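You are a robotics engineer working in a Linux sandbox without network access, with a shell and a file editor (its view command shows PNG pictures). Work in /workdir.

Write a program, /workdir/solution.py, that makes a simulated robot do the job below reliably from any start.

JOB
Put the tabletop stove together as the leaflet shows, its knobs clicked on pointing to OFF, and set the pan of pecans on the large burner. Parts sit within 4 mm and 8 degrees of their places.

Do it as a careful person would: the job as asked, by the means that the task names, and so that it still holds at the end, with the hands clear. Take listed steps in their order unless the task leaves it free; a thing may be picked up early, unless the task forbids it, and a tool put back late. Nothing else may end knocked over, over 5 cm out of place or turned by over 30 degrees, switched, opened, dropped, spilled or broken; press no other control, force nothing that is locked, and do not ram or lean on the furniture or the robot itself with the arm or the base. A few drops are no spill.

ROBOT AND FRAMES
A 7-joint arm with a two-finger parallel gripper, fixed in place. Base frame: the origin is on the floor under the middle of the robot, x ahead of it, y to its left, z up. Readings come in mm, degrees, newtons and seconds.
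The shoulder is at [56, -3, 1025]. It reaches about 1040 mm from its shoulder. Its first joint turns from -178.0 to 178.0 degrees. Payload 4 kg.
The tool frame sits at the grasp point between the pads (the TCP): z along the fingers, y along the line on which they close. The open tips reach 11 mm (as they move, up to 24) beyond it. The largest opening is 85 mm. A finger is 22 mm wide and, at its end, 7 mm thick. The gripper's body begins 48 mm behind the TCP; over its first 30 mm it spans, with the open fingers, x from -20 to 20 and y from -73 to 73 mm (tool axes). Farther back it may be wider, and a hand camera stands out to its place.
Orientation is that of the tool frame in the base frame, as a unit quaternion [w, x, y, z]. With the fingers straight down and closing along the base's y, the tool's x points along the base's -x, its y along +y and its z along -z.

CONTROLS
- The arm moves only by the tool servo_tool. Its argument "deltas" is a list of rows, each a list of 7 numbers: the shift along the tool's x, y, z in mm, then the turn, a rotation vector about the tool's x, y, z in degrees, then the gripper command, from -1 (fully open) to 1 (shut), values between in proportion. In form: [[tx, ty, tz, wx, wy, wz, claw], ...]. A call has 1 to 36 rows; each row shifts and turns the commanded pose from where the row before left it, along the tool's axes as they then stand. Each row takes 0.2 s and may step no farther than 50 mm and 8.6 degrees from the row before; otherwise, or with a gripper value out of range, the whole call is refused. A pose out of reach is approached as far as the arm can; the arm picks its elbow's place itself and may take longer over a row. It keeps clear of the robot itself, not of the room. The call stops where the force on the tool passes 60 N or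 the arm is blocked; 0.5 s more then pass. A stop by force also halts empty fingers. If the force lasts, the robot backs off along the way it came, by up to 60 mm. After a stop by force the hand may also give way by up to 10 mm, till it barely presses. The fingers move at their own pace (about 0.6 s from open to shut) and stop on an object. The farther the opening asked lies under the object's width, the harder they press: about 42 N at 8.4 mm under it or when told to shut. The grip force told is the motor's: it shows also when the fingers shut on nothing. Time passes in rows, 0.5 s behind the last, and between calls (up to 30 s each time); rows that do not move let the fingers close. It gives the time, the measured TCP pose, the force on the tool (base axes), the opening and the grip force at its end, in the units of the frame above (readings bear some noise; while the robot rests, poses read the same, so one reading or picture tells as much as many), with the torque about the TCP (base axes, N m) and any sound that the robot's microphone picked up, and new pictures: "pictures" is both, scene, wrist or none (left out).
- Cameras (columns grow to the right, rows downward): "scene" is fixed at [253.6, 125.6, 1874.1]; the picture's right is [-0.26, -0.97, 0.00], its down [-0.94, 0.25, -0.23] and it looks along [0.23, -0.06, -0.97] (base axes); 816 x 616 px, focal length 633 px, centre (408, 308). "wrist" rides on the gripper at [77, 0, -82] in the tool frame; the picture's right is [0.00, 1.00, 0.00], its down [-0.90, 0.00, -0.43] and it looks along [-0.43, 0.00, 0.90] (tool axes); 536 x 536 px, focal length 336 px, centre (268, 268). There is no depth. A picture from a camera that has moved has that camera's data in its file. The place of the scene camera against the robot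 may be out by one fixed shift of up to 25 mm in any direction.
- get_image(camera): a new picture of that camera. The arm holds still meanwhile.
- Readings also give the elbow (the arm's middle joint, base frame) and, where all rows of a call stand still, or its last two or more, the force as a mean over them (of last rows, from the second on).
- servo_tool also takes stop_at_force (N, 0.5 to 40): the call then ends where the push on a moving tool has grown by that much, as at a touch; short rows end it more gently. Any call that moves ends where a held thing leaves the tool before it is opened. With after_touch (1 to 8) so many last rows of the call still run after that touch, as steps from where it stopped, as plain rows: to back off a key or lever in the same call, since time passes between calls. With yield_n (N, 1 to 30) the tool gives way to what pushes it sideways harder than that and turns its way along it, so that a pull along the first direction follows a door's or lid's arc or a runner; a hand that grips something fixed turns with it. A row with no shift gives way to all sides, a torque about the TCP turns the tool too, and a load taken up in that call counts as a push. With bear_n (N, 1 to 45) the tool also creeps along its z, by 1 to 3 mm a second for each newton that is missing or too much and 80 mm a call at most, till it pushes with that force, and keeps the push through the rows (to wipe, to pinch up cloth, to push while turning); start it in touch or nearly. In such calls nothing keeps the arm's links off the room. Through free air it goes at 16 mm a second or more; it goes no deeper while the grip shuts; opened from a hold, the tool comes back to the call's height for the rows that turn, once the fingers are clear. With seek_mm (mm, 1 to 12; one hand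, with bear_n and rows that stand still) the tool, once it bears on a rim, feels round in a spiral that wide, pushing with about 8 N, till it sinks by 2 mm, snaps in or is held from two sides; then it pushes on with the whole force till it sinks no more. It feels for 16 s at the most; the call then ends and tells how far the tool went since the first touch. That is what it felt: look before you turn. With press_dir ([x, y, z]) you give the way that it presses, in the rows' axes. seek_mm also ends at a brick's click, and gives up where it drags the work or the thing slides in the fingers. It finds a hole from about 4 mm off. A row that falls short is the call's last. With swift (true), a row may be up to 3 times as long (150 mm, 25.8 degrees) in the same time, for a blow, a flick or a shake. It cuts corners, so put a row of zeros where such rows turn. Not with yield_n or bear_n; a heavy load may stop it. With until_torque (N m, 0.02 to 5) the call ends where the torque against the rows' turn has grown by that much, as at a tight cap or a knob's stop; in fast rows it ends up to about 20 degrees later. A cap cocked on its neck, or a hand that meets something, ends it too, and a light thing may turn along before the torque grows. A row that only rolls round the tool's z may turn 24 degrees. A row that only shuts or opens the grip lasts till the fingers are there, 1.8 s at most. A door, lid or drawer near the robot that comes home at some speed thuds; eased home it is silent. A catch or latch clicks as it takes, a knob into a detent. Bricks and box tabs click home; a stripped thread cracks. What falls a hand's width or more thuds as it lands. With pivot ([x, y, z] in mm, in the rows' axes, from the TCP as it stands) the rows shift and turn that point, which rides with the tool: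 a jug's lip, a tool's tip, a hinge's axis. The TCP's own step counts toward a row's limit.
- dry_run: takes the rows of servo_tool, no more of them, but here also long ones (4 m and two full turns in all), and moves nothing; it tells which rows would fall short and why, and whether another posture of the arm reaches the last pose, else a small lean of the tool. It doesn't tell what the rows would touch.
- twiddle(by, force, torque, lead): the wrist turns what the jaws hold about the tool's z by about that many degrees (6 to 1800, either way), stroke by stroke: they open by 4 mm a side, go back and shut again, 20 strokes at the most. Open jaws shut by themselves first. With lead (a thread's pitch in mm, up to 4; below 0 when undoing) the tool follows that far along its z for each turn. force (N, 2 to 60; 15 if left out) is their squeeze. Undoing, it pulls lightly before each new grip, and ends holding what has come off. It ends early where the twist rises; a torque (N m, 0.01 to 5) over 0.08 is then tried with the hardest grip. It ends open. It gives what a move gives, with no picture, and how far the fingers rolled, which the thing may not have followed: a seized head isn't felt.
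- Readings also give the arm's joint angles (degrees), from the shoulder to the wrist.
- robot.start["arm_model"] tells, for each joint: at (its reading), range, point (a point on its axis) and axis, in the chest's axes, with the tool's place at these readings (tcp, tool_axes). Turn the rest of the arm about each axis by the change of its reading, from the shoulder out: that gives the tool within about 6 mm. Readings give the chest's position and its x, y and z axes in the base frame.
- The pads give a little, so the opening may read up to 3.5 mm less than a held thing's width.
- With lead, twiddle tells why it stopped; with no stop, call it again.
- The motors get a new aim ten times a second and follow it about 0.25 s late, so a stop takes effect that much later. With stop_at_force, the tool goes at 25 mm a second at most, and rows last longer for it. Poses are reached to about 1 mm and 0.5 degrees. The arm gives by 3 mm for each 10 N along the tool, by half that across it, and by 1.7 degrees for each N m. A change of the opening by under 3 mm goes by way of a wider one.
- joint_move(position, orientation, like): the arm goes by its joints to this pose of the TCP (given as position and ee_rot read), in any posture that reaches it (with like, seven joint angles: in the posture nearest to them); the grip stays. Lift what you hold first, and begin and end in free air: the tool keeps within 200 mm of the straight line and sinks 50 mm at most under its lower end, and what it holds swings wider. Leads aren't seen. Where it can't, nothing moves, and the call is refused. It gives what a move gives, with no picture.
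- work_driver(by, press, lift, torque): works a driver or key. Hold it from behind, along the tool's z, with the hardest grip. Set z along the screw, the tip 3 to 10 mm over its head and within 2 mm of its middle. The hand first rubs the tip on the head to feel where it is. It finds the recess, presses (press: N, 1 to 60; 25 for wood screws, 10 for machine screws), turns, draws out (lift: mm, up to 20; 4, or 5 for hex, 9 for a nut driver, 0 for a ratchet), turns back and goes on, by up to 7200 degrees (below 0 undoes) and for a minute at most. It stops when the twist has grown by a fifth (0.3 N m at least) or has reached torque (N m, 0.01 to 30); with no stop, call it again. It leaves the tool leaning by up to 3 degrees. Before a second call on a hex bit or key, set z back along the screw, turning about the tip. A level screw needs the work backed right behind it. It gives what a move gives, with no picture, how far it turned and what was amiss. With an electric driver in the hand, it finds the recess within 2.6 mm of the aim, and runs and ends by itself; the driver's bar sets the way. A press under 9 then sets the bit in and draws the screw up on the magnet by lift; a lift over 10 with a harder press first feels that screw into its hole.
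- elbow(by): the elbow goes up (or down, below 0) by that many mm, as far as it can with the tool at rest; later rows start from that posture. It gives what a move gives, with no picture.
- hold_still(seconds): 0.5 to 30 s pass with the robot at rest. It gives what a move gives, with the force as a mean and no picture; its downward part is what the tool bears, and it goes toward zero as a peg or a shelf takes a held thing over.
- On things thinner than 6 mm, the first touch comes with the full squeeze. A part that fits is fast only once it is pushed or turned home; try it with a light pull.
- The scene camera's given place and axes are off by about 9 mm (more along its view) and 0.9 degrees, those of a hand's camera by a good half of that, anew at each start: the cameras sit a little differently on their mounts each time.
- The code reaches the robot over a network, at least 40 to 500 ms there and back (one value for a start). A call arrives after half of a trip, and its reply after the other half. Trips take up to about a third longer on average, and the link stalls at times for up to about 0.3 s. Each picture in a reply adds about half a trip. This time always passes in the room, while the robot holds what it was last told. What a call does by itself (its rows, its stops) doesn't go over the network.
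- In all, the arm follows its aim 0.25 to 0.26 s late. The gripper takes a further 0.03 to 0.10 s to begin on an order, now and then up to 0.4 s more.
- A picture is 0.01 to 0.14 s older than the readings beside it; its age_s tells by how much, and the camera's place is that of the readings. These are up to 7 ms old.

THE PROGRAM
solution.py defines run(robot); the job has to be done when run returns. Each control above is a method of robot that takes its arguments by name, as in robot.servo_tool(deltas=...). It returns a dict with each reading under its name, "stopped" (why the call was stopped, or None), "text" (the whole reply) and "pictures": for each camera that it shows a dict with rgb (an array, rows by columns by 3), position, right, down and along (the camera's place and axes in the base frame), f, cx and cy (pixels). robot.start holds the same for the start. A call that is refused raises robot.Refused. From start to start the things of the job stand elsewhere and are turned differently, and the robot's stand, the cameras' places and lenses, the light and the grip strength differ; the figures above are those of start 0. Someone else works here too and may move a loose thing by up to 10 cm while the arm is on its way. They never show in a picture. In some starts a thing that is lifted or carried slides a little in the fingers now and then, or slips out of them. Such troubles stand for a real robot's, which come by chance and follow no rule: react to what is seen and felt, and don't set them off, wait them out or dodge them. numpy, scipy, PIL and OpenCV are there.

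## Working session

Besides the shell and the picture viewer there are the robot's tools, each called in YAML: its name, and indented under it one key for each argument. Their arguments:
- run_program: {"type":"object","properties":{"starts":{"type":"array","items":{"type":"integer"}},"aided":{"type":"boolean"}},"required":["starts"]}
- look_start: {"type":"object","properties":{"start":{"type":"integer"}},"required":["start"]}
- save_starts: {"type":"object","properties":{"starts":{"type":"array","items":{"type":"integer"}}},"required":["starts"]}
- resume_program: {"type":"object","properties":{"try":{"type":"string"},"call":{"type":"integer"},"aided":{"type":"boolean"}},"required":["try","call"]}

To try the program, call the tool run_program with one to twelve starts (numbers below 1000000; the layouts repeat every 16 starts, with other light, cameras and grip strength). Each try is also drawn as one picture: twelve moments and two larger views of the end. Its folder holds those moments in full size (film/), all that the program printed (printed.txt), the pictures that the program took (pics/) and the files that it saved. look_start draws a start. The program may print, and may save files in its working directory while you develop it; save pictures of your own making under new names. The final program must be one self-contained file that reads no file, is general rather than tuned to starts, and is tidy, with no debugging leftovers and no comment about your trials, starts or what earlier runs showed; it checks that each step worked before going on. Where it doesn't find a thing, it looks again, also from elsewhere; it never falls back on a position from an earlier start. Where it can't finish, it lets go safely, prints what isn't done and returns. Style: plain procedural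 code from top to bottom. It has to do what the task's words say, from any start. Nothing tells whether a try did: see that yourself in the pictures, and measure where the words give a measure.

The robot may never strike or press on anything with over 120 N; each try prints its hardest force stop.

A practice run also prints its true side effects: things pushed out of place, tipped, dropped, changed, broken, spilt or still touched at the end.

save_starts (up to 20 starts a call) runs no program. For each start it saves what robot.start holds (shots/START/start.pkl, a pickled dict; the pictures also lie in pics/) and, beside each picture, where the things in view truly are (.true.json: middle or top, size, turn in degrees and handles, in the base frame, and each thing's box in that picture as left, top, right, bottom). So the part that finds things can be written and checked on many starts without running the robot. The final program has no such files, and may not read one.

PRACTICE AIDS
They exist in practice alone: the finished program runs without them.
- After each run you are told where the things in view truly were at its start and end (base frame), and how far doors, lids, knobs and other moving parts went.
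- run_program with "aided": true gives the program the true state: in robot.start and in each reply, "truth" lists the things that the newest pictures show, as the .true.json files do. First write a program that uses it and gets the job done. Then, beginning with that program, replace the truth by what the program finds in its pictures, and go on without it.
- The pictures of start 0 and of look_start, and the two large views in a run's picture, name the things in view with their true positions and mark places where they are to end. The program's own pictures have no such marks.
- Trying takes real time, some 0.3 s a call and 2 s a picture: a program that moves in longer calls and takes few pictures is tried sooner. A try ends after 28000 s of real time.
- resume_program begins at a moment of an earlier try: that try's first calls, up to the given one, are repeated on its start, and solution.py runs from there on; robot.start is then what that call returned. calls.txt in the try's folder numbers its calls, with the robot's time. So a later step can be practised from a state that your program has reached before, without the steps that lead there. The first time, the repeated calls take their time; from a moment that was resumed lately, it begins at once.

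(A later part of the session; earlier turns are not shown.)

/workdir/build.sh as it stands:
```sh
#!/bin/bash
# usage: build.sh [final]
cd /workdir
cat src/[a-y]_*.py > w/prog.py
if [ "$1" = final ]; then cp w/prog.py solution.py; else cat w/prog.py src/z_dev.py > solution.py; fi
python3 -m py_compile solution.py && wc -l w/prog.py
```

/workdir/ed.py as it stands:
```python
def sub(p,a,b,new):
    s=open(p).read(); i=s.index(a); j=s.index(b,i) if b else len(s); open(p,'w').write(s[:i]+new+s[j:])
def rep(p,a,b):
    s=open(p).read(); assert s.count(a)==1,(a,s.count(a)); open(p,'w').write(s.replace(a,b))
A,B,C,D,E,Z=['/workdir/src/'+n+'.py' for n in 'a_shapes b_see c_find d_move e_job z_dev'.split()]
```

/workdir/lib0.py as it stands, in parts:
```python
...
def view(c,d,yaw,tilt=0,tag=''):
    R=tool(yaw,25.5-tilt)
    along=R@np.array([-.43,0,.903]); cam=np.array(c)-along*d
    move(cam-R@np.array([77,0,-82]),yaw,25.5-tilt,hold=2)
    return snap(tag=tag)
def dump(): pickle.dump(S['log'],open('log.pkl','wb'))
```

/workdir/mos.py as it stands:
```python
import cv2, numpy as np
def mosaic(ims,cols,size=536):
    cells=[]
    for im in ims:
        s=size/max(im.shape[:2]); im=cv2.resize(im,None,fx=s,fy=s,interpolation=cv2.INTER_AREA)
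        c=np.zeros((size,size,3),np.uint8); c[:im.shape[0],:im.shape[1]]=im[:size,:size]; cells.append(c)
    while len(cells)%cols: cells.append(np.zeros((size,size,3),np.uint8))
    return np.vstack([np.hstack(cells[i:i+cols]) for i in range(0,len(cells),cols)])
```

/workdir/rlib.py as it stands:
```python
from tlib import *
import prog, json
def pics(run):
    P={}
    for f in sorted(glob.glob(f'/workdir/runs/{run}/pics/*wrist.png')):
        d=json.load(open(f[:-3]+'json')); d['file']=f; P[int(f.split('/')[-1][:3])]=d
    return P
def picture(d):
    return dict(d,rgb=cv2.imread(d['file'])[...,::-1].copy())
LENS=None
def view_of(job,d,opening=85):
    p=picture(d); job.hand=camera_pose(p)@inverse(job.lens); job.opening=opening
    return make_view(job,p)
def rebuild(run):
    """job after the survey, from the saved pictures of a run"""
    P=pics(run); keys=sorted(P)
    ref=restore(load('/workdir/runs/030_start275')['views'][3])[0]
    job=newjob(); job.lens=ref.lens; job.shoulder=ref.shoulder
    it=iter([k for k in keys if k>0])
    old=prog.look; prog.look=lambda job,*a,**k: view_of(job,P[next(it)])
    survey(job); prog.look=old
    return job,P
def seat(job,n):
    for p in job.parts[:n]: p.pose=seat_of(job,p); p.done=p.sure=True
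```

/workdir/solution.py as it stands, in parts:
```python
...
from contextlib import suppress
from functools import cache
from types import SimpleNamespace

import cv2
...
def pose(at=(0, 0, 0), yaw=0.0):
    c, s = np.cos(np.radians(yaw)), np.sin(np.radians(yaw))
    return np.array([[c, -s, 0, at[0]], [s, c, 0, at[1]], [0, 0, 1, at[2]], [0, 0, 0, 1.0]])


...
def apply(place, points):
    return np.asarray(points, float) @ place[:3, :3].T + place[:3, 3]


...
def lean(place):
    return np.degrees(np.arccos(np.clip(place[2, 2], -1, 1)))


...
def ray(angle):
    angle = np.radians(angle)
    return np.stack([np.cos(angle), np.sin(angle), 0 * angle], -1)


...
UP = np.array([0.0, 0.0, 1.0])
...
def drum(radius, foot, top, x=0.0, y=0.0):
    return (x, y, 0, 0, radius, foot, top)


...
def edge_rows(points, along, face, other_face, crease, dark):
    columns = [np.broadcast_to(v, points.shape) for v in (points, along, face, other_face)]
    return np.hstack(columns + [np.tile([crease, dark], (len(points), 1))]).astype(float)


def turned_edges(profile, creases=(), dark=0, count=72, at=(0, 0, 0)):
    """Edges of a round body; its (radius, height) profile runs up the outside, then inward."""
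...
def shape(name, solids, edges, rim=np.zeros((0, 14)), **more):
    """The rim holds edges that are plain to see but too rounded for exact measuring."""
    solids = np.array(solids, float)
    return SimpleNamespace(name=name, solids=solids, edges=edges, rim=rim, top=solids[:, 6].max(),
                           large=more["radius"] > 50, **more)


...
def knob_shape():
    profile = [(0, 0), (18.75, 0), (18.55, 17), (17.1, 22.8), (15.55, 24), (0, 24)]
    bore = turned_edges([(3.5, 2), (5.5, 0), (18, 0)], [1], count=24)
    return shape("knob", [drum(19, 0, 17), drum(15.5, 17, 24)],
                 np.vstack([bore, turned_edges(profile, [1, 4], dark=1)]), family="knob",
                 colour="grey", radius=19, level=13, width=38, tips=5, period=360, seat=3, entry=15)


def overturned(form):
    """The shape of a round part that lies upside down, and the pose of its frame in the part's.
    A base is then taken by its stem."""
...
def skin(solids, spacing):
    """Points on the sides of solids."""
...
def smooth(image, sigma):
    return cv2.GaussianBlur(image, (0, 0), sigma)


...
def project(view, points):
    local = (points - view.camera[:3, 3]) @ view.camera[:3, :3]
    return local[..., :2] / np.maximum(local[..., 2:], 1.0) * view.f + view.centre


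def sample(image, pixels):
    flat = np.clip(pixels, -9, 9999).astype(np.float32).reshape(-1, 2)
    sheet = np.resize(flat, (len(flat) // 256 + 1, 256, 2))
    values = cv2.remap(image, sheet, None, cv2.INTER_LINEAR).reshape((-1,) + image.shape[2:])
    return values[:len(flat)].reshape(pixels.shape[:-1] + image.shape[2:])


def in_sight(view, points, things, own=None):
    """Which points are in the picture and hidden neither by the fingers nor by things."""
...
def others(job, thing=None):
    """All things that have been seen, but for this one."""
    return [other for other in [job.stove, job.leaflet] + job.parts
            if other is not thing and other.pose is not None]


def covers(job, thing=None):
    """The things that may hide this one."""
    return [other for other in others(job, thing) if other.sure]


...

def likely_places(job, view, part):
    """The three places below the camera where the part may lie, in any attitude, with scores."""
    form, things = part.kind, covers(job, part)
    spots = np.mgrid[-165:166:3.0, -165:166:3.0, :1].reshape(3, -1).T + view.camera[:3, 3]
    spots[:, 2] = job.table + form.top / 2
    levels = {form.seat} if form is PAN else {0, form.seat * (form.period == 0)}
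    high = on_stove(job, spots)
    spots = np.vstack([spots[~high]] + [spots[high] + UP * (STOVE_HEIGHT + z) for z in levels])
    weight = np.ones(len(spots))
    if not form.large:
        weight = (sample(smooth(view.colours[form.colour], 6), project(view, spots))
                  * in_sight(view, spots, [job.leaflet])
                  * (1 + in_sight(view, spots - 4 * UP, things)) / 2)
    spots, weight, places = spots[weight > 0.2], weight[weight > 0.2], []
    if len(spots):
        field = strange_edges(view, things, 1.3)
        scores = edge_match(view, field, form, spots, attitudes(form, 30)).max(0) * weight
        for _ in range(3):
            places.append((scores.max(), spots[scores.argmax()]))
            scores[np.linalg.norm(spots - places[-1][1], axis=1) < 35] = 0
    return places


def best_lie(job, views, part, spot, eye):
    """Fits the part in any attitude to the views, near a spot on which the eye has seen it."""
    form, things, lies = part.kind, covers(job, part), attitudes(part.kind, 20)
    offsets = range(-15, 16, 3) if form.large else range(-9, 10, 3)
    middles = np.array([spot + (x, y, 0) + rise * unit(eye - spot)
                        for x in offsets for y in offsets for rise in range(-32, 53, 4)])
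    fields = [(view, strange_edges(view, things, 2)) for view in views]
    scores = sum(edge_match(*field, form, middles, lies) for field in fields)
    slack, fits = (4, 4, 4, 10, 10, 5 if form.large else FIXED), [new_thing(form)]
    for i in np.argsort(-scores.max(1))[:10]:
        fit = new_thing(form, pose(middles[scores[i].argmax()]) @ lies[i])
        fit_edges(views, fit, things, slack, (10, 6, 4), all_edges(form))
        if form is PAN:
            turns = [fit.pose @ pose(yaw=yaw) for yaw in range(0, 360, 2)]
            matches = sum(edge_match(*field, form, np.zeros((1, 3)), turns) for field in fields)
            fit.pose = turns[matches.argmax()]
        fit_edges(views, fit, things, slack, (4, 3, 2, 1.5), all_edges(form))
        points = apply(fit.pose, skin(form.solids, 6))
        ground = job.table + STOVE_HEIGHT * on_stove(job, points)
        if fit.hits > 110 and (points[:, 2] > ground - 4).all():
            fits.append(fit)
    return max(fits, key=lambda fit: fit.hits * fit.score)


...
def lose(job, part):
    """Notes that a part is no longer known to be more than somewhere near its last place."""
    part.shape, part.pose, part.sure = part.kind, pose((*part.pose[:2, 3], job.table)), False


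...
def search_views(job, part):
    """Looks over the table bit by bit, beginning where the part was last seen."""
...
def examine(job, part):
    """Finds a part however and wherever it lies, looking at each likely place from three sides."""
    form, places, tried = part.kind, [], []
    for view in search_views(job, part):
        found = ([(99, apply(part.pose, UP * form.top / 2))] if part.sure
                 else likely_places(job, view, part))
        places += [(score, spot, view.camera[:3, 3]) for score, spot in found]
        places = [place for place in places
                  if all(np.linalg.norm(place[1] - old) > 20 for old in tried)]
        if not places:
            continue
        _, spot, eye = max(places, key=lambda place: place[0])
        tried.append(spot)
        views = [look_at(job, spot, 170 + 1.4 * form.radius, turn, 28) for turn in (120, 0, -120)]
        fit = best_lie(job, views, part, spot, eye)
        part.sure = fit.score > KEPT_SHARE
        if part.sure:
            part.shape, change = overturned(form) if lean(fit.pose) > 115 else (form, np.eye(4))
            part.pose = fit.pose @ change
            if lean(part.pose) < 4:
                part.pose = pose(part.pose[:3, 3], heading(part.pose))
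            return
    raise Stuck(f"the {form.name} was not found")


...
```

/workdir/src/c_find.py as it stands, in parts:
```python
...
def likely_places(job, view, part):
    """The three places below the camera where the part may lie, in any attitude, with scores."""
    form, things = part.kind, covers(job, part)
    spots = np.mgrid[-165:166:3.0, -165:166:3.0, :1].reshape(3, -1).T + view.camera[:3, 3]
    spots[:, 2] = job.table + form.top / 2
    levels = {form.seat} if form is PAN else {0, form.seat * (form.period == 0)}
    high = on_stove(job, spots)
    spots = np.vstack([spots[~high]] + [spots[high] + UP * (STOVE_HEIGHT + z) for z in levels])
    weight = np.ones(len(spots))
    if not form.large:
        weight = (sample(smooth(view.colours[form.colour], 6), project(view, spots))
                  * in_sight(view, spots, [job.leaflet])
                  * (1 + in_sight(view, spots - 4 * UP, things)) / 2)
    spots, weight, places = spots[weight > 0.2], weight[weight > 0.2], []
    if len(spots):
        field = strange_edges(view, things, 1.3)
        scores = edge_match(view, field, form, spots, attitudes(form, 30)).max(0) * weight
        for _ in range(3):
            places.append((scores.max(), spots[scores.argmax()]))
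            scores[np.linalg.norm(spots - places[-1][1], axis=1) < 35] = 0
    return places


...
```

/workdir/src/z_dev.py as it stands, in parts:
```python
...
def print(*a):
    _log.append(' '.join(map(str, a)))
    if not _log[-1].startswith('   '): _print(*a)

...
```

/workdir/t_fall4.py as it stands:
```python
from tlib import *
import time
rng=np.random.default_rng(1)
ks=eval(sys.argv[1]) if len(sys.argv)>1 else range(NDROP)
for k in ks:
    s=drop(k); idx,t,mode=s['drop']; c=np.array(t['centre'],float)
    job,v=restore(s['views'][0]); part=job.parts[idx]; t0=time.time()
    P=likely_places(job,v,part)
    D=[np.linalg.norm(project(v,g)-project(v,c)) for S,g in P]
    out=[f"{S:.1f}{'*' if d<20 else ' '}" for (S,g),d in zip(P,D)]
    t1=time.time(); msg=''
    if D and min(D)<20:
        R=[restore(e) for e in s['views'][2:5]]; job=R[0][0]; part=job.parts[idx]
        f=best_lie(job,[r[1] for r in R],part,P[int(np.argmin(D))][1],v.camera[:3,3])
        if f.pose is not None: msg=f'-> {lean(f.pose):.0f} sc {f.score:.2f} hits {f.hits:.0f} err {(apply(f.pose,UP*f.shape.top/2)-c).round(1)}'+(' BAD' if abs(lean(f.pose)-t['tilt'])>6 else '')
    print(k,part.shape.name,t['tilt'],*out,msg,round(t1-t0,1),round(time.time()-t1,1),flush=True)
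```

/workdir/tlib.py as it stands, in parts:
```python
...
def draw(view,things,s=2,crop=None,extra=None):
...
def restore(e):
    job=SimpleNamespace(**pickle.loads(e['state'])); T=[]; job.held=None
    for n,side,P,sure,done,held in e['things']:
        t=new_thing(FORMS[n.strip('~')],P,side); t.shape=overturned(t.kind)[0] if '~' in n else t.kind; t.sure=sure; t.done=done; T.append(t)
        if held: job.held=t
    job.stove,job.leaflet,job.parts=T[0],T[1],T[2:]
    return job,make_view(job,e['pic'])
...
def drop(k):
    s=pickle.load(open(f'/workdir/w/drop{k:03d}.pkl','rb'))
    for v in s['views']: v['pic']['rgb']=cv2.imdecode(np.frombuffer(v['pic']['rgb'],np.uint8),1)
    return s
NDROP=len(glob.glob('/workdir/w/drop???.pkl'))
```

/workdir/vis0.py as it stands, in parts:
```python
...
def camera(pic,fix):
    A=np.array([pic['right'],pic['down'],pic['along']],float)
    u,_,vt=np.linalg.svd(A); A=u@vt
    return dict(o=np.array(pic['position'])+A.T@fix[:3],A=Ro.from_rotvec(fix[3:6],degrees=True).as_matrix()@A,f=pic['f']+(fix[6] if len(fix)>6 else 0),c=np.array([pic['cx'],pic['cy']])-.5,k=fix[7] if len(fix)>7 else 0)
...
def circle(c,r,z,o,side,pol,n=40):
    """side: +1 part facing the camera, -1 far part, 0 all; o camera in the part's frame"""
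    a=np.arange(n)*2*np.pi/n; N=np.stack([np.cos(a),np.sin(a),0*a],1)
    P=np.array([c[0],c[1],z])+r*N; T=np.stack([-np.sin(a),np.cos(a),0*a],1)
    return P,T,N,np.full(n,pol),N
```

View /workdir/w/o.png

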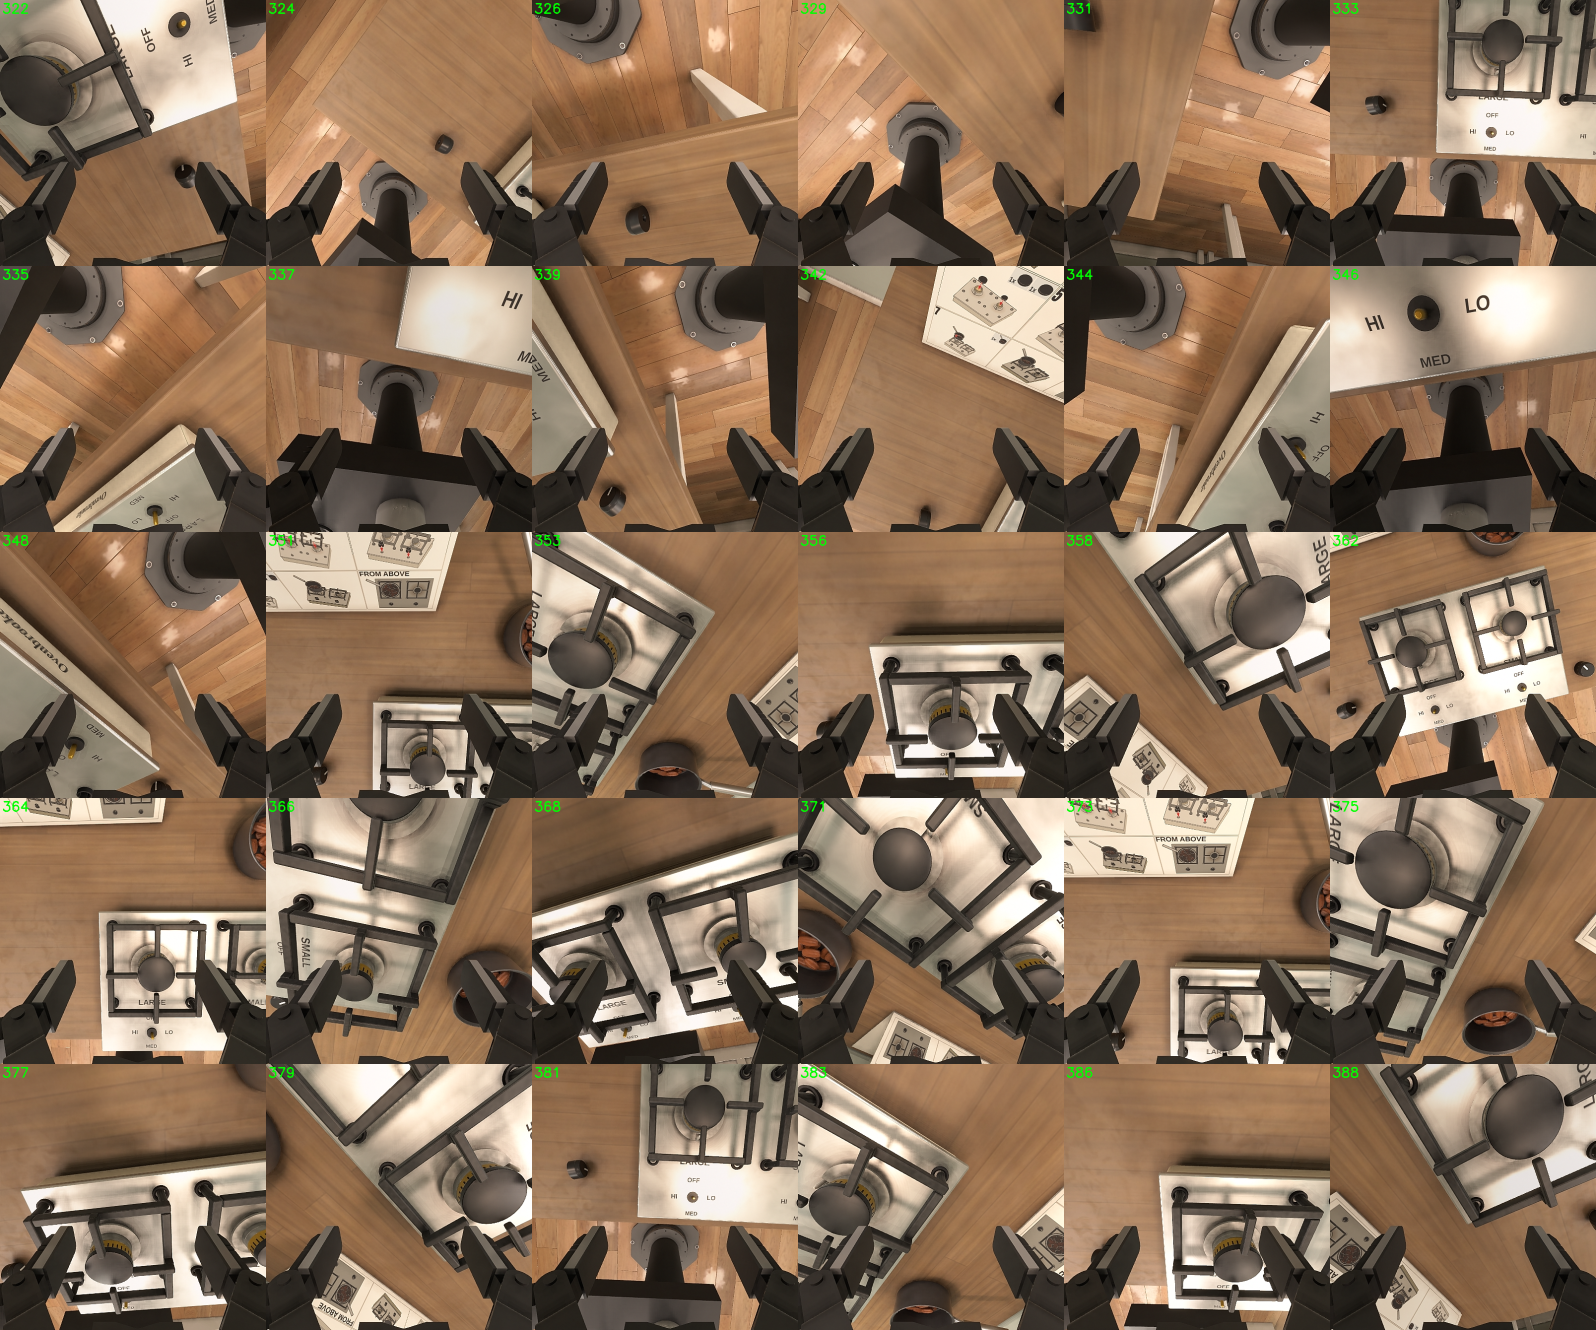

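```bash
cd /workdir; ./build.sh >/dev/null; cat > t_ex1.py <<'EOF'
from rlib import *
job,P=rebuild('031_start4003'); seat(job,8); k=job.parts[8]; lose(job,k)
pickle.dump((job.mount,job.stove.pose,job.wood_warmth),open('w/j4003.pkl','wb'))
ims=[]
for trio,src in (((353,356,358),351),((366,368,371),364),((375,377,379),373),((277,280,282),275),((318,320,322),316),((383,386,388),381)):
    V=[view_of(job,P[i]) for i in trio]; v=view_of(job,P[src])
    for s,spot in likely_places(job,v,k):
        d=np.mean([np.linalg.norm(project(w,spot)-w.centre) for w in V])
        if d>90: continue
        f=best_lie(job,V,k,spot,v.camera[:3,3])
        print(trio,round(s,2),spot.round(),round(d),f.score,f.hits,None if f.pose is None else (f.pose[:3,3].round(),round(lean(f.pose))),flush=True)
        if f.pose is not None and f.score>.4:
            for w in V: ims.append(draw(w,[f],1))
if ims: cv2.imwrite('w/o.png',mosaic(ims,3,450))
EOF
python t_ex1.py; cp w/final_v1.py solution.py
```

```text
(353, 356, 358) 2.47 [636.   4. 818.] 20 0.6020408163265306 118.0 (array([658.,   9., 831.]), 113)
(353, 356, 358) 1.92 [642. -32. 818.] 40 0.0 0 None
(366, 368, 371) 2.37 [ 599. -160.  818.] 5 0.0 0 None
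(366, 368, 371) 2.33 [ 596. -106.  818.] 90 0.0 0 None
(375, 377, 379) 3.05 [634. -71. 818.] 6 0.0 0 None
(375, 377, 379) 2.42 [634. -29. 818.] 73 0.0 0 None
(277, 280, 282) 2.51 [509. -73. 818.] 4 0.0 0 None
(277, 280, 282) 2.19 [512. -28. 818.] 72 0.0 0 None
(318, 320, 322) 2.43 [499.  50. 818.] 3 0.0 0 None
```

View /workdir/w/o.png

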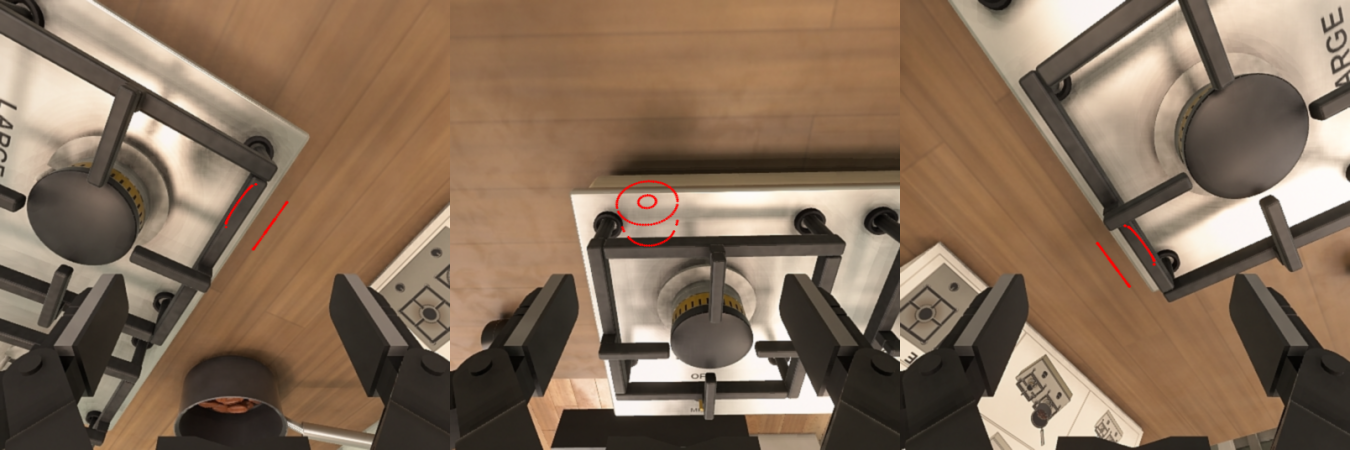

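```bash
cd /workdir; nproc; cp -r src src_bak5; python -c "
from tlib import *; print(NDROP)"; (for r in "range(0,8)" "range(8,16)" "range(16,24)" "range(24,NDROP)"; do OMP_NUM_THREADS=1 python t_fall4.py "$r" > "w/f4_$r.txt" 2>&1 & done; wait); cat "w/f4_range(0,8).txt" "w/f4_range(8,16).txt" "w/f4_range(16,24).txt" "w/f4_range(24,NDROP).txt" | tee w/f4_before.txt
```

```text
2
30
0 small burner base 0 5.2* 1.6  1.4   1.8 5.8
1 small burner cap 0 4.7* 1.9  1.8  -> 2 sc 0.68 hits 187 err [-0.1 -0.6 -0.1] 3.7 8.7
2 knob 0 4.3* 2.8  2.7  -> 0 sc 0.70 hits 230 err [-0.2 -0.9 -0.5] 1.7 9.4
3 large burner base 0 5.7* 1.4  1.3  -> 0 sc 0.70 hits 440 err [ 0.4 -1.2  0. ] 1.8 11.6
4 large burner cap 8 3.4* 2.2  2.0  -> 10 sc 0.72 hits 188 err [ 0.1 -0.5 -0.5] 8.9 10.3
5 small flame ring 0 3.0* 2.6  1.7  -> 1 sc 0.81 hits 411 err [ 0.3 -0.8 -0. ] 7.5 10.2
6 small burner base 0 4.6* 3.1  3.0  -> 0 sc 0.65 hits 420 err [ 0.2  0.2 -0. ] 5.9 6.3
7 small flame ring 180 4.8* 0.9  0.9  -> 179 sc 0.69 hits 346 err [ 0.6 -0.3 -0.3] 0.4 4.7
8 small burner cap 180 4.4* 1.3  1.0  -> 180 sc 0.71 hits 341 err [ 0.6 -0.2  1.6] 1.1 10.1
9 knob 17 3.1* 2.5  2.3  -> 16 sc 0.74 hits 221 err [0.1 0.1 0.3] 1.9 10.3
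10 large burner cap 180  0.0 0.0
11 large burner base 35 5.1* 1.7  1.7  -> 35 sc 0.76 hits 470 err [-0.1 -0.2 -0.3] 3.0 13.5
12 knob 0 4.7* 2.9  1.4  -> 0 sc 0.82 hits 271 err [-0.8  0.9  0.1] 5.0 8.2
13 small burner base 0 3.3* 2.9  1.6  -> 0 sc 0.79 hits 509 err [-0.1  0.3  0.4] 4.7 11.3
14 large burner base 180 4.3* 2.3  2.2  -> 180 sc 0.71 hits 304 err [-0.4  1.   0.4] 2.9 10.6
15 small burner cap 180 4.4* 1.3  1.3  -> 179 sc 0.75 hits 360 err [0.  0.8 1.8] 2.0 6.0
16 knob 90 2.2* 2.0  1.8  -> 89 sc 0.72 hits 207 err [ 0.  -1.3 -0.5] 1.5 7.8
17 large burner base 0 5.5* 1.3  1.2  -> 0 sc 0.76 hits 494 err [ 0.7 -0.9 -0.3] 2.9 11.6
18 small burner base 9 5.0* 0.9  0.7  -> 9 sc 0.83 hits 528 err [ 0.8 -0.4  0.1] 2.4 12.9
19 large flame ring 0 4.0* 1.9  1.1  -> 0 sc 0.81 hits 393 err [ 0.2 -0.5 -0.3] 2.2 12.2
20 small burner cap 0 3.9* 2.4  1.6  -> 1 sc 0.75 hits 208 err [ 1.1 -0.3 -0. ] 3.4 10.4
21 large burner cap 0 3.3* 1.5  1.4  -> 1 sc 0.75 hits 202 err [ 0.8 -0.8 -0.3] 7.1 8.1
22 small flame ring 180 3.7* 2.3  1.5  -> 179 sc 0.73 hits 294 err [ 0.8 -0.8 -0.8] 2.5 7.3
23 knob 0 3.5* 2.8  2.1  -> 0 sc 0.71 hits 204 err [ 1.2 -0.4 -0.1] 0.9 3.6
24 large flame ring 72 2.4  2.0* 1.3  -> 72 sc 0.76 hits 259 err [-0.8  1.1  0.7] 6.7 10.1
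25 small burner base 0 4.4* 1.6  1.2  -> 0 sc 0.71 hits 423 err [-1.1  0.1 -0.6] 2.8 12.3
26 small burner cap 0 3.3* 3.0  2.8  -> 2 sc 0.67 hits 183 err [-0.7  0.3  0. ] 8.9 11.3
27 large burner cap 180 4.3* 2.2  1.9  -> 180 sc 0.75 hits 361 err [-0.7  0.2  1.9] 1.8 10.8
28 knob 180 3.5  2.4* 1.7  -> 179 sc 0.80 hits 300 err [-0.4  0.8  0.5] 0.7 9.1
29 large burner base 0 5.5* 1.5  1.5  -> 0 sc 0.74 hits 451 err [-0.7  0.3  0.3] 2.4 10.7
```

```bash
cd /workdir; cat > e1.py <<'EOF'
from ed import *
rep(A,'''    bore = turned_edges([(3.5, 2), (5.5, 0), (18, 0)], [1], count=24)
    return shape("knob", [drum(19, 0, 17), drum(15.5, 17, 24)],
                 np.vstack([bore, turned_edges(profile, [1, 4], dark=1)]), family="knob",
                 colour="grey", radius=19, level=13, width=38, tips=5, period=360, seat=3, entry=15)
''','''    bore = turned_edges([(3.5, 2), (5.5, 0), (18, 0)], [1], count=24)
    wall = [edge_rows(np.linspace(UP, 18 * UP, 18) + 18.6 * ray(a), UP, ray(a - 5), ray(a + 5),
                      False, 1) for a in range(0, 360, 10)]
    return shape("knob", [drum(19, 0, 17), drum(15.5, 17, 24)],
                 np.vstack([bore, turned_edges(profile, [1, 4], dark=1)]), np.vstack(wall),
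                 family="knob", colour="grey", radius=19, level=13, width=38, tips=5, period=360,
                 seat=3, entry=15)
''')
rep(C,'''def likely_places(job, view, part):''','''def plausibility(job, view, part, spots):
    """Weights for the places of a small part: high where the picture has its colour, the more
    so with bare table all round, and lower far from where the things stand."""
    form, things = part.kind, covers(job, part)
    ring = spots[:, None] + (form.radius + 12) * ray(np.arange(0, 360, 30))
    colour = sample(smooth(view.colours[form.colour], 6), project(view, spots))
    bare = 1 - sample(view.colours["grey"], project(view, ring)).mean(1)
    astray = [max(-cv2.pointPolygonTest(job.table_area, spot[:2], True), 0) for spot in spots]
    clear = in_sight(view, spots, [job.leaflet]) * (1 + in_sight(view, spots - 4 * UP, things)) / 2
    return colour * clear * (1 + 2 * bare ** 2) / (1 + np.array(astray) / 100)


def likely_places(job, view, part):''')
rep(C,'''    weight = np.ones(len(spots))
    if not form.large:
        weight = (sample(smooth(view.colours[form.colour], 6), project(view, spots))
                  * in_sight(view, spots, [job.leaflet])
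                  * (1 + in_sight(view, spots - 4 * UP, things)) / 2)
''','''    weight = np.ones(len(spots)) if form.large else plausibility(job, view, part, spots)
''')
rep(C,"if fit.hits > 110 and","if fit.hits > 145 and")
EOF
python e1.py; ./build.sh >/dev/null; cp w/final_v1.py solution.py
cat >> tlib.py <<'EOF'
def area(job):
    if not hasattr(job,'table_area'):
        feet=[apply(t.pose,skin(t.shape.solids[:1],20)) for t in others(job)]
        job.table_area=cv2.convexHull(np.vstack(feet)[:,:2].astype(np.float32)); print('(area made)',end=' ')
EOF
sed -i 's/job,v=restore(s\[.views.\]\[0\]); part/job,v=restore(s["views"][0]); area(job); part/' t_fall4.py
cat > t_ex2.py <<'EOF'
from rlib import *
job,P=rebuild('031_start4003'); seat(job,8); k=job.parts[8]; lose(job,k)
for i in (275,284,293,316,324,333,342,351,364,373,381):
    v=view_of(job,P[i]); print(i,[(round(float(s),1),tuple(int(a) for a in spot)) for s,spot in likely_places(job,v,k)],flush=True)
for trio,spot,src in (((353,356,358),(636,4,818),351),((295,297,299),None,293)):
    V=[view_of(job,P[i]) for i in trio]; v=view_of(job,P[src])
    spot=likely_places(job,v,k)[0][1] if spot is None else np.array(spot,float)
    f=best_lie(job,V,k,spot,v.camera[:3,3]); print(trio,f.score,f.hits,None if f.pose is None else (f.pose[:3,3].round(),round(lean(f.pose))))
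EOF
(OMP_NUM_THREADS=1 python t_ex2.py > w/a.txt 2>&1 & OMP_NUM_THREADS=1 python t_fall4.py "range(30)" > w/f4_after.txt 2>&1; wait); cat w/a.txt w/f4_after.txt
```

```text
275 [(5.8, (454, 209, 752)), (2.8, (508, -72, 818)), (2.6, (508, -27, 818))]
284 [(2.2, (330, 70, 752)), (2.1, (330, -43, 752)), (1.6, (504, -67, 818))]
293 [(8.9, (458, 199, 752)), (2.3, (332, 277, 752)), (1.5, (332, 421, 752))]
316 [(8.5, (460, 200, 752)), (2.2, (334, 74, 752)), (2.2, (331, 191, 752))]
324 [(8.5, (460, 195, 752)), (2.4, (331, 276, 752)), (1.5, (334, 408, 752))]
333 [(2.3, (329, 70, 752)), (2.1, (329, -43, 752)), (1.7, (503, -67, 818))]
342 [(0.9, (873, 482, 752)), (0.5, (825, 155, 752)), (0.5, (915, 482, 752))]
351 [(2.2, (635, 9, 818)), (1.8, (632, -68, 818)), (1.7, (599, -80, 818))]
364 [(2.3, (640, -117, 818)), (2.2, (508, -66, 818)), (2.2, (589, -75, 818))]
373 [(2.6, (634, 6, 818)), (2.5, (634, -68, 818)), (2.0, (643, 42, 818))]
381 [(2.2, (329, 70, 752)), (2.1, (329, -43, 752)), (1.7, (512, -106, 818))]
(353, 356, 358) 0.0 0 None
(295, 297, 299) 0.7668845315904139 352.0 (array([457., 205., 764.]), 179)
(area made) 0 small burner base 0 8.7* 3.4  3.3   1.0 2.0
(area made) 1 small burner cap 0 9.7* 2.4  1.9  -> 2 sc 0.68 hits 187 err [-0.1 -0.6 -0.1] 1.7 4.0
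(area made) 2 knob 0 14.7* 3.2  3.2  -> 1 sc 0.64 hits 279 err [-0.3 -1.  -0.5] 1.5 4.9
(area made) 3 large burner base 0 12.6* 2.7  2.7  -> 0 sc 0.70 hits 440 err [ 0.4 -1.2  0. ] 1.5 5.3
(area made) 4 large burner cap 8 3.4* 2.5  2.3  -> 10 sc 0.72 hits 188 err [ 0.1 -0.5 -0.5] 3.7 4.3
(area made) 5 small flame ring 0 3.4* 2.7  1.9  -> 1 sc 0.81 hits 411 err [ 0.3 -0.8 -0. ] 2.6 4.3
(area made) 6 small burner base 0 4.6* 3.1  3.0  -> 0 sc 0.65 hits 420 err [ 0.2  0.2 -0. ] 2.8 4.1
(area made) 7 small flame ring 180 14.1* 0.9  0.6  -> 179 sc 0.69 hits 346 err [ 0.6 -0.3 -0.3] 0.4 4.2
(area made) 8 small burner cap 180 11.1* 1.9  1.9  -> 180 sc 0.71 hits 341 err [ 0.6 -0.2  1.6] 0.9 3.6
(area made) 9 knob 17 6.6* 2.8  2.1  -> 16 sc 0.69 hits 277 err [0.2 0.  0.2] 1.0 4.0
(area made) 10 large burner cap 180  0.0 0.0
(area made) 11 large burner base 35 14.0* 3.5  2.8  -> 35 sc 0.76 hits 470 err [-0.1 -0.2 -0.3] 1.3 4.7
(area made) 12 knob 0 5.5* 3.1  2.3  -> 0 sc 0.84 hits 354 err [-0.8  0.9  0.2] 2.0 3.7
(area made) 13 small burner base 0 4.3* 3.0  2.4  -> 0 sc 0.79 hits 509 err [-0.1  0.3  0.4] 1.5 3.8
(area made) 14 large burner base 180 12.7* 2.6  2.6  -> 180 sc 0.71 hits 304 err [-0.4  1.   0.4] 1.5 3.8
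(area made) 15 small burner cap 180 12.3* 2.2  2.2  -> 179 sc 0.75 hits 360 err [0.  0.8 1.8] 0.9 3.4
(area made) 16 knob 90 7.0* 3.0  2.6  -> 89 sc 0.63 hits 250 err [-0.  -1.2 -0.1] 0.6 3.9
(area made) 17 large burner base 0 16.1* 2.4  2.3  -> 0 sc 0.76 hits 494 err [ 0.7 -0.9 -0.3] 1.3 4.3
(area made) 18 small burner base 9 11.9* 2.2  1.9  -> 9 sc 0.83 hits 528 err [ 0.8 -0.4  0.1] 1.2 5.1
(area made) 19 large flame ring 0 11.5* 1.8  1.4  -> 0 sc 0.81 hits 393 err [ 0.2 -0.5 -0.3] 1.1 4.6
(area made) 20 small burner cap 0 9.5* 3.0  2.4  -> 1 sc 0.75 hits 208 err [ 1.1 -0.3 -0. ] 1.8 3.9
(area made) 21 large burner cap 0 3.3* 1.7  1.5  -> 1 sc 0.75 hits 202 err [ 0.8 -0.8 -0.3] 3.7 3.3
(area made) 22 small flame ring 180 8.7* 2.4  2.3  -> 179 sc 0.73 hits 294 err [ 0.8 -0.8 -0.8] 1.0 3.8
(area made) 23 knob 0 8.0* 3.6  2.3  -> 0 sc 0.72 hits 272 err [ 1.1 -0.6 -0.1] 1.1 4.7
(area made) 24 large flame ring 72 6.8  2.9  2.6* -> 72 sc 0.76 hits 259 err [-0.8  1.1  0.7] 2.6 3.6
(area made) 25 small burner base 0 10.5* 3.3  2.4  -> 0 sc 0.71 hits 423 err [-1.1  0.1 -0.6] 1.2 4.2
(area made) 26 small burner cap 0 3.3* 3.0  2.8  -> 2 sc 0.67 hits 183 err [-0.7  0.3  0. ] 3.0 3.5
(area made) 27 large burner cap 180 12.8* 1.9  1.7  -> 180 sc 0.75 hits 361 err [-0.7  0.2  1.9] 0.8 3.7
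(area made) 28 knob 180 8.2* 3.9  2.8  -> 179 sc 0.79 hits 362 err [-0.3  0.8  0.5] 0.8 4.2
(area made) 29 large burner base 0 14.8* 3.3  2.6  -> 0 sc 0.74 hits 451 err [-0.7  0.3  0.3] 1.3 4.5
```

```bash
cd /workdir; cat > t_ex3.py <<'EOF'
from tlib import *
ims=[]
for k in (0,10,24):
    s=drop(k); idx,t,mode=s['drop']; c=np.array(t['centre'],float); print(k,t['centre'],t['tilt'],mode,len(s['views']))
    job,v=restore(s['views'][0]); area(job); part=job.parts[idx]
    im=draw(v,[],1)
    for S,g in likely_places(job,v,part):
        q=project(v,g).astype(int); cv2.circle(im,tuple(map(int,q)),18,(0,255,0),1); cv2.putText(im,f'{S:.1f}',(int(q[0])+18,int(q[1])),0,.6,(0,255,0),2)
    cv2.drawMarker(im,tuple(map(int,project(v,c))),(255,0,0)); ims.append(im)
    for e in s['views'][2:5]: ims.append(draw(restore(e)[1],[],1))
    while len(ims)%4: ims.append(ims[-1]*0)
cv2.imwrite('w/o.png',mosaic(ims,4,380))
EOF
python t_ex3.py
```

```text
0 [1006.0, 1.0, 753.0] 0 side 5
(area made) 10 [333.0, 361.0, 747.0] 180 flip 5
(area made) 24 [473.0, -247.0, 768.0] 72 near 5
(area made) 
```

View /workdir/w/o.png

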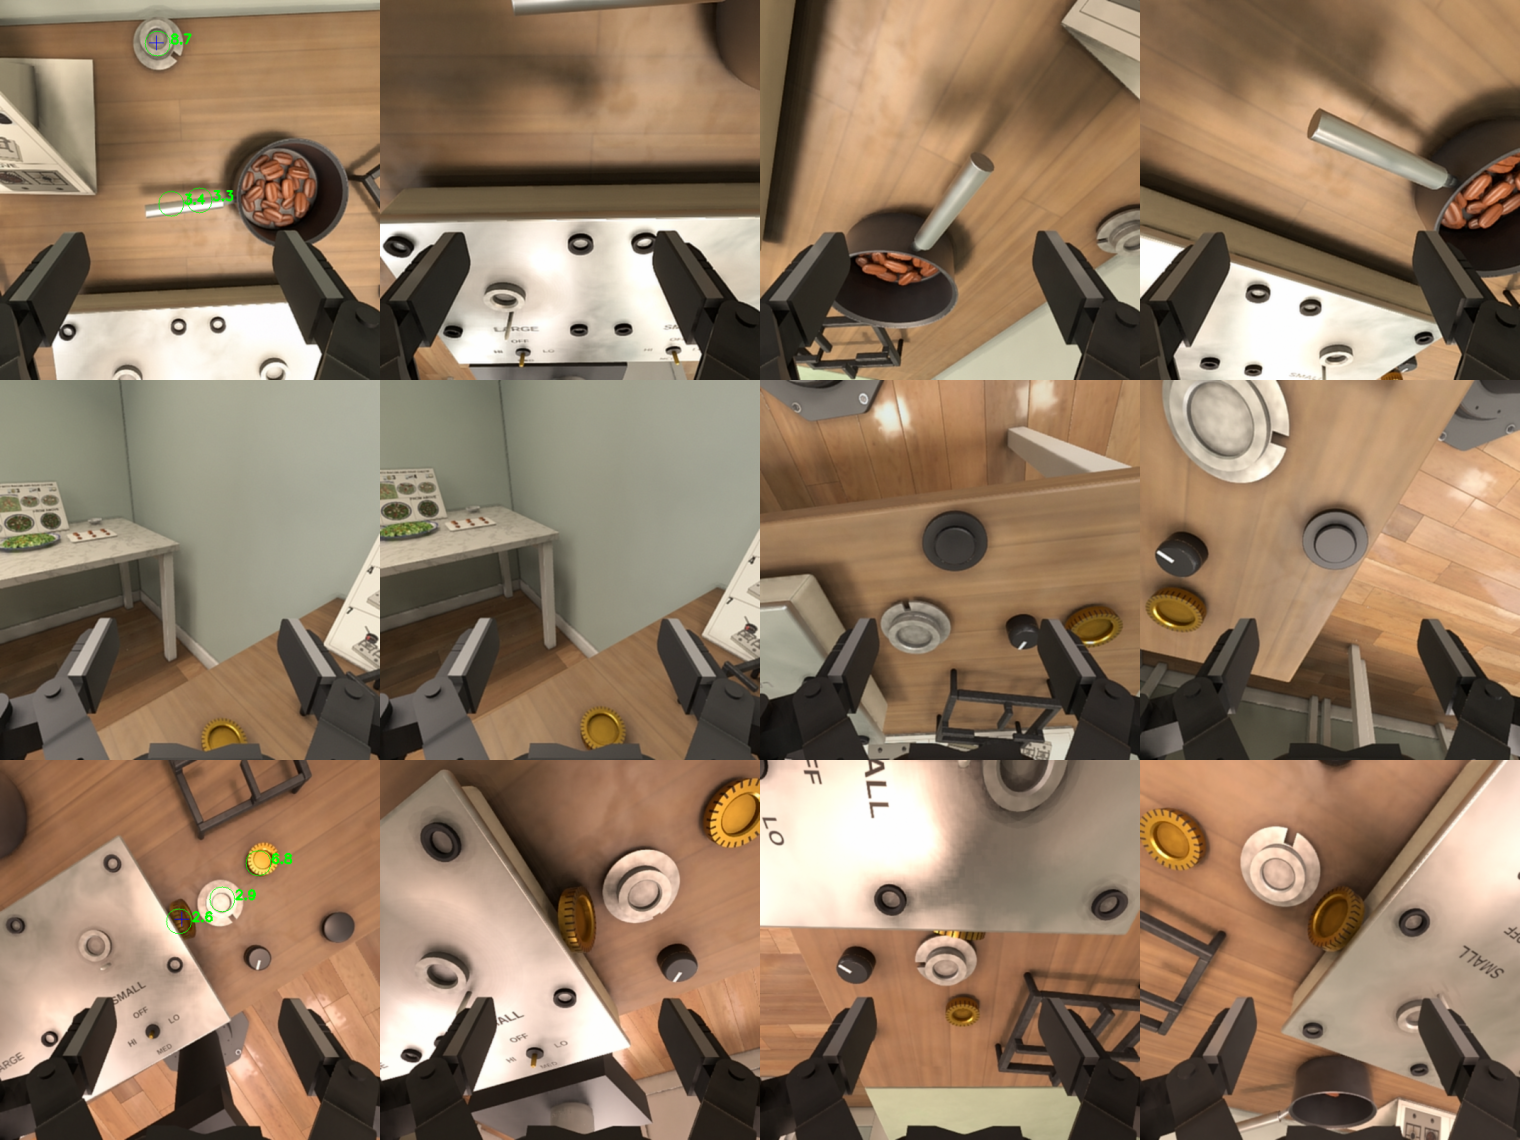

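```bash
cd /workdir; cat > e1.py <<'EOF'
from ed import *
sub(C,'def plausibility(job','def likely_places(','''def plausibility(job, view, part, spots):
    """Weights for the places of a small part: high where the picture has its colour, the more
    so with bare table all round, and lower on known things and far from where things stand."""
    ring = spots[:, None] + (part.kind.radius + 12) * ray(np.arange(0, 360, 30))
    colour = sample(smooth(view.colours[part.kind.colour], 6), project(view, spots))
    bare = 1 - sample(view.colours["grey"], project(view, ring)).mean(1)
    vacant = in_sight(view, spots - 4 * UP, covers(job, part))
    inside = np.array([cv2.pointPolygonTest(job.table_area, spot[:2], True) for spot in spots])
    weight = np.where(vacant, 1 + 2 * bare ** 2, 0.5) / (1 + np.maximum(-inside, 0) / 100)
    return weight * colour * in_sight(view, spots, [job.leaflet])


''')
rep(C,"np.mgrid[-165:166:3.0, -165:166:3.0, :1]","np.mgrid[-189:190:3.0, -189:190:3.0, :1]")
rep(E,'''    for view in search_views(job, part):
        found = (''','''    for view in chain(search_views(job, part), search_views(job, part)):
        found = (''')
rep(A,"from functools import cache\n","from functools import cache\nfrom itertools import chain\n")
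EOF
cat ed.py; python e1.py; ./build.sh >/dev/null; cp w/final_v1.py solution.py; sed -n '/^def on_stove/,/^def best_lie/p' src/c_find.py
(OMP_NUM_THREADS=1 python t_ex2.py > w/a.txt 2>&1 & OMP_NUM_THREADS=1 python t_fall4.py "range(30)" > w/f4_after.txt 2>&1; wait); cat w/a.txt; cut -c13-75 w/f4_after.txt
```

```text
def sub(p,a,b,new):
    s=open(p).read(); i=s.index(a); j=s.index(b,i) if b else len(s); open(p,'w').write(s[:i]+new+s[j:])
def rep(p,a,b):
    s=open(p).read(); assert s.count(a)==1,(a,s.count(a)); open(p,'w').write(s.replace(a,b))
A,B,C,D,E,Z=['/workdir/src/'+n+'.py' for n in 'a_shapes b_see c_find d_move e_job z_dev'.split()]
def on_stove(job, points):
    return side_gap(apply(inverse(job.stove.pose), points)[:, None], STOVE.solids)[:, 0] < -12


def plausibility(job, view, part, spots):
    """Weights for the places of a small part: high where the picture has its colour, the more
    so with bare table all round, and lower on known things and far from where things stand."""
    ring = spots[:, None] + (part.kind.radius + 12) * ray(np.arange(0, 360, 30))
    colour = sample(smooth(view.colours[part.kind.colour], 6), project(view, spots))
    bare = 1 - sample(view.colours["grey"], project(view, ring)).mean(1)
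    vacant = in_sight(view, spots - 4 * UP, covers(job, part))
    inside = np.array([cv2.pointPolygonTest(job.table_area, spot[:2], True) for spot in spots])
    weight = np.where(vacant, 1 + 2 * bare ** 2, 0.5) / (1 + np.maximum(-inside, 0) / 100)
    return weight * colour * in_sight(view, spots, [job.leaflet])


def likely_places(job, view, part):
    """The three places below the camera where the part may lie, in any attitude, with scores."""
    form, things = part.kind, covers(job, part)
    spots = np.mgrid[-189:190:3.0, -189:190:3.0, :1].reshape(3, -1).T + view.camera[:3, 3]
    spots[:, 2] = job.table + form.top / 2
    levels = {form.seat} if form is PAN else {0, form.seat * (form.period == 0)}
    high = on_stove(job, spots)
    spots = np.vstack([spots[~high]] + [spots[high] + UP * (STOVE_HEIGHT + z) for z in levels])
    weight = np.ones(len(spots)) if form.large else plausibility(job, view, part, spots)
    spots, weight, places = spots[weight > 0.2], weight[weight > 0.2], []
    if len(spots):
        field = strange_edges(view, things, 1.3)
        scores = edge_match(view, field, form, spots, attitudes(form, 30)).max(0) * weight
        for _ in range(3):
            places.append((scores.max(), spots[scores.argmax()]))
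            scores[np.linalg.norm(spots - places[-1][1], axis=1) < 35] = 0
    return places


def best_lie(job, views, part, spot, eye):
275 [(5.8, (454, 209, 752)), (2.7, (508, -72, 818)), (2.6, (508, -27, 818))]
284 [(5.3, (456, 208, 752)), (2.3, (330, 70, 752)), (2.2, (330, -43, 752))]
293 [(8.7, (458, 205, 752)), (2.3, (332, 277, 752)), (1.5, (335, 160, 752))]
316 [(8.3, (460, 200, 752)), (2.4, (631, 50, 818)), (2.2, (331, 191, 752))]
324 [(8.0, (460, 195, 752)), (2.3, (331, 276, 752)), (1.5, (331, 156, 752))]
333 [(6.0, (461, 208, 752)), (2.3, (329, 70, 752)), (2.1, (329, -43, 752))]
342 [(1.1, (867, 485, 752)), (0.6, (918, 485, 752)), (0.5, (825, 167, 752))]
351 [(2.4, (635, 9, 818)), (2.0, (635, -68, 818)), (1.7, (599, -80, 818))]
364 [(2.3, (640, -117, 818)), (2.2, (589, -75, 818)), (2.0, (640, -156, 818))]
373 [(2.6, (634, 6, 818)), (2.5, (634, -68, 818)), (1.8, (634, -29, 818))]
381 [(6.1, (461, 208, 752)), (2.2, (329, -43, 752)), (2.2, (329, 70, 752))]
(353, 356, 358) 0.0 0 None
(295, 297, 299) 0.7581699346405228 348.0 (array([457., 205., 764.]), 180)
0 small burner base 0 8.6* 3.5  2.4   1.2 2.2
1 small burner cap 0 9.5* 2.4  2.0  -> 2 sc 0.68 hits 187 err [
2 knob 0 14.7* 3.5  3.2  -> 1 sc 0.64 hits 279 err [-0.3 -1.  -
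3 large burner base 0 12.9* 2.7  2.6  -> 0 sc 0.70 hits 440 err
4 large burner cap 8 3.3* 2.6  2.4  -> 10 sc 0.72 hits 188 err 
5 small flame ring 0 3.7* 2.8  1.8  -> 1 sc 0.81 hits 411 err [
6 small burner base 0 4.6* 3.1  2.9  -> 0 sc 0.65 hits 420 err 
7 small flame ring 180 14.6* 1.4  1.0  -> 179 sc 0.69 hits 346 
8 small burner cap 180 11.1* 2.3  2.1  -> 180 sc 0.71 hits 341 
9 knob 17 6.6* 3.7  2.8  -> 16 sc 0.69 hits 277 err [0.2 0.  0.
10 large burner cap 180  0.1 0.0
11 large burner base 35 13.8* 3.1  2.5  -> 35 sc 0.76 hits 470 
12 knob 0 5.5* 3.2  2.3  -> 0 sc 0.84 hits 354 err [-0.8  0.9  
13 small burner base 0 4.3* 3.0  2.2  -> 0 sc 0.79 hits 509 err
14 large burner base 180 12.8* 2.7  2.4  -> 180 sc 0.71 hits 30
15 small burner cap 180 12.2* 2.4  2.3  -> 179 sc 0.75 hits 360
16 knob 90 6.8* 2.6  1.7  -> 89 sc 0.63 hits 250 err [-0.  -1.2
17 large burner base 0 16.1* 2.5  2.2  -> 0 sc 0.76 hits 494 er
18 small burner base 9 11.9* 1.4  1.3  -> 9 sc 0.83 hits 528 er
19 large flame ring 0 11.5* 2.0  1.4  -> 0 sc 0.81 hits 393 err
20 small burner cap 0 9.6* 2.4  2.2  -> 1 sc 0.75 hits 208 err 
21 large burner cap 0 3.3* 2.2  1.6  -> 1 sc 0.75 hits 202 err 
22 small flame ring 180 8.9* 2.5  2.3  -> 179 sc 0.73 hits 294 
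23 knob 0 8.4* 3.6  3.5  -> 0 sc 0.72 hits 272 err [ 1.1 -0.6 -
24 large flame ring 72 7.0  2.4* 2.3   2.2 3.5
25 small burner base 0 10.6* 2.5  2.4  -> 0 sc 0.71 hits 423 er
26 small burner cap 0 3.4* 2.9  2.8  -> 2 sc 0.67 hits 183 err 
27 large burner cap 180 12.9* 1.9  1.9  -> 180 sc 0.75 hits 361
28 knob 180 8.1* 3.8  2.8  -> 179 sc 0.79 hits 362 err [-0.3  0
29 large burner base 0 14.9* 2.3  2.2  -> 0 sc 0.74 hits 451 er
```

```bash
cd /workdir; cat > t_ex4.py <<'EOF'
from tlib import *
s=drop(24); idx,t,mode=s['drop']; c=np.array(t['centre'],float)
job,v=restore(s['views'][0]); area(job); part=job.parts[idx]
for p in job.parts: print(p.shape.name,p.sure,None if p.pose is None else p.pose[:3,3].round())
P=likely_places(job,v,part); print(c,P)
R=[restore(e) for e in s['views'][2:5]]; job=R[0][0]; part=job.parts[idx]
for sp in [P[1][1],P[2][1],c]:
    f=best_lie(job,[r[1] for r in R],part,sp,v.camera[:3,3]); print(sp,f.score,f.hits)
EOF
python t_ex4.py
```

```text
(area made) large burner base True [446. 247. 740.]
small burner base True [ 444. -301.  740.]
large flame ring False [ 463. -262.  740.]
small flame ring True [ 427. -418.  740.]
large burner cap True [378. 368. 740.]
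small burner cap True [ 334. -437.  740.]
grate True [ 623. -420.  740.]
grate True [640. 388. 740.]
knob True [ 362. -311.  740.]
knob True [346. 242. 740.]
pan True [759. -85. 740.]
[ 473. -247.  768.] [(np.float64(6.987289905044486), array([ 479.27, -385.02,  749.32])), (np.float64(2.385712151513564), array([ 473.27, -247.02,  749.32])), (np.float64(2.3379995916906755), array([ 479.27, -316.02,  749.32]))]
[ 473.27 -247.02  749.32] 0.0 0
[ 479.27 -316.02  749.32] 0.0 0
[ 473. -247.  768.] 0.4652567975830816 154.0
```

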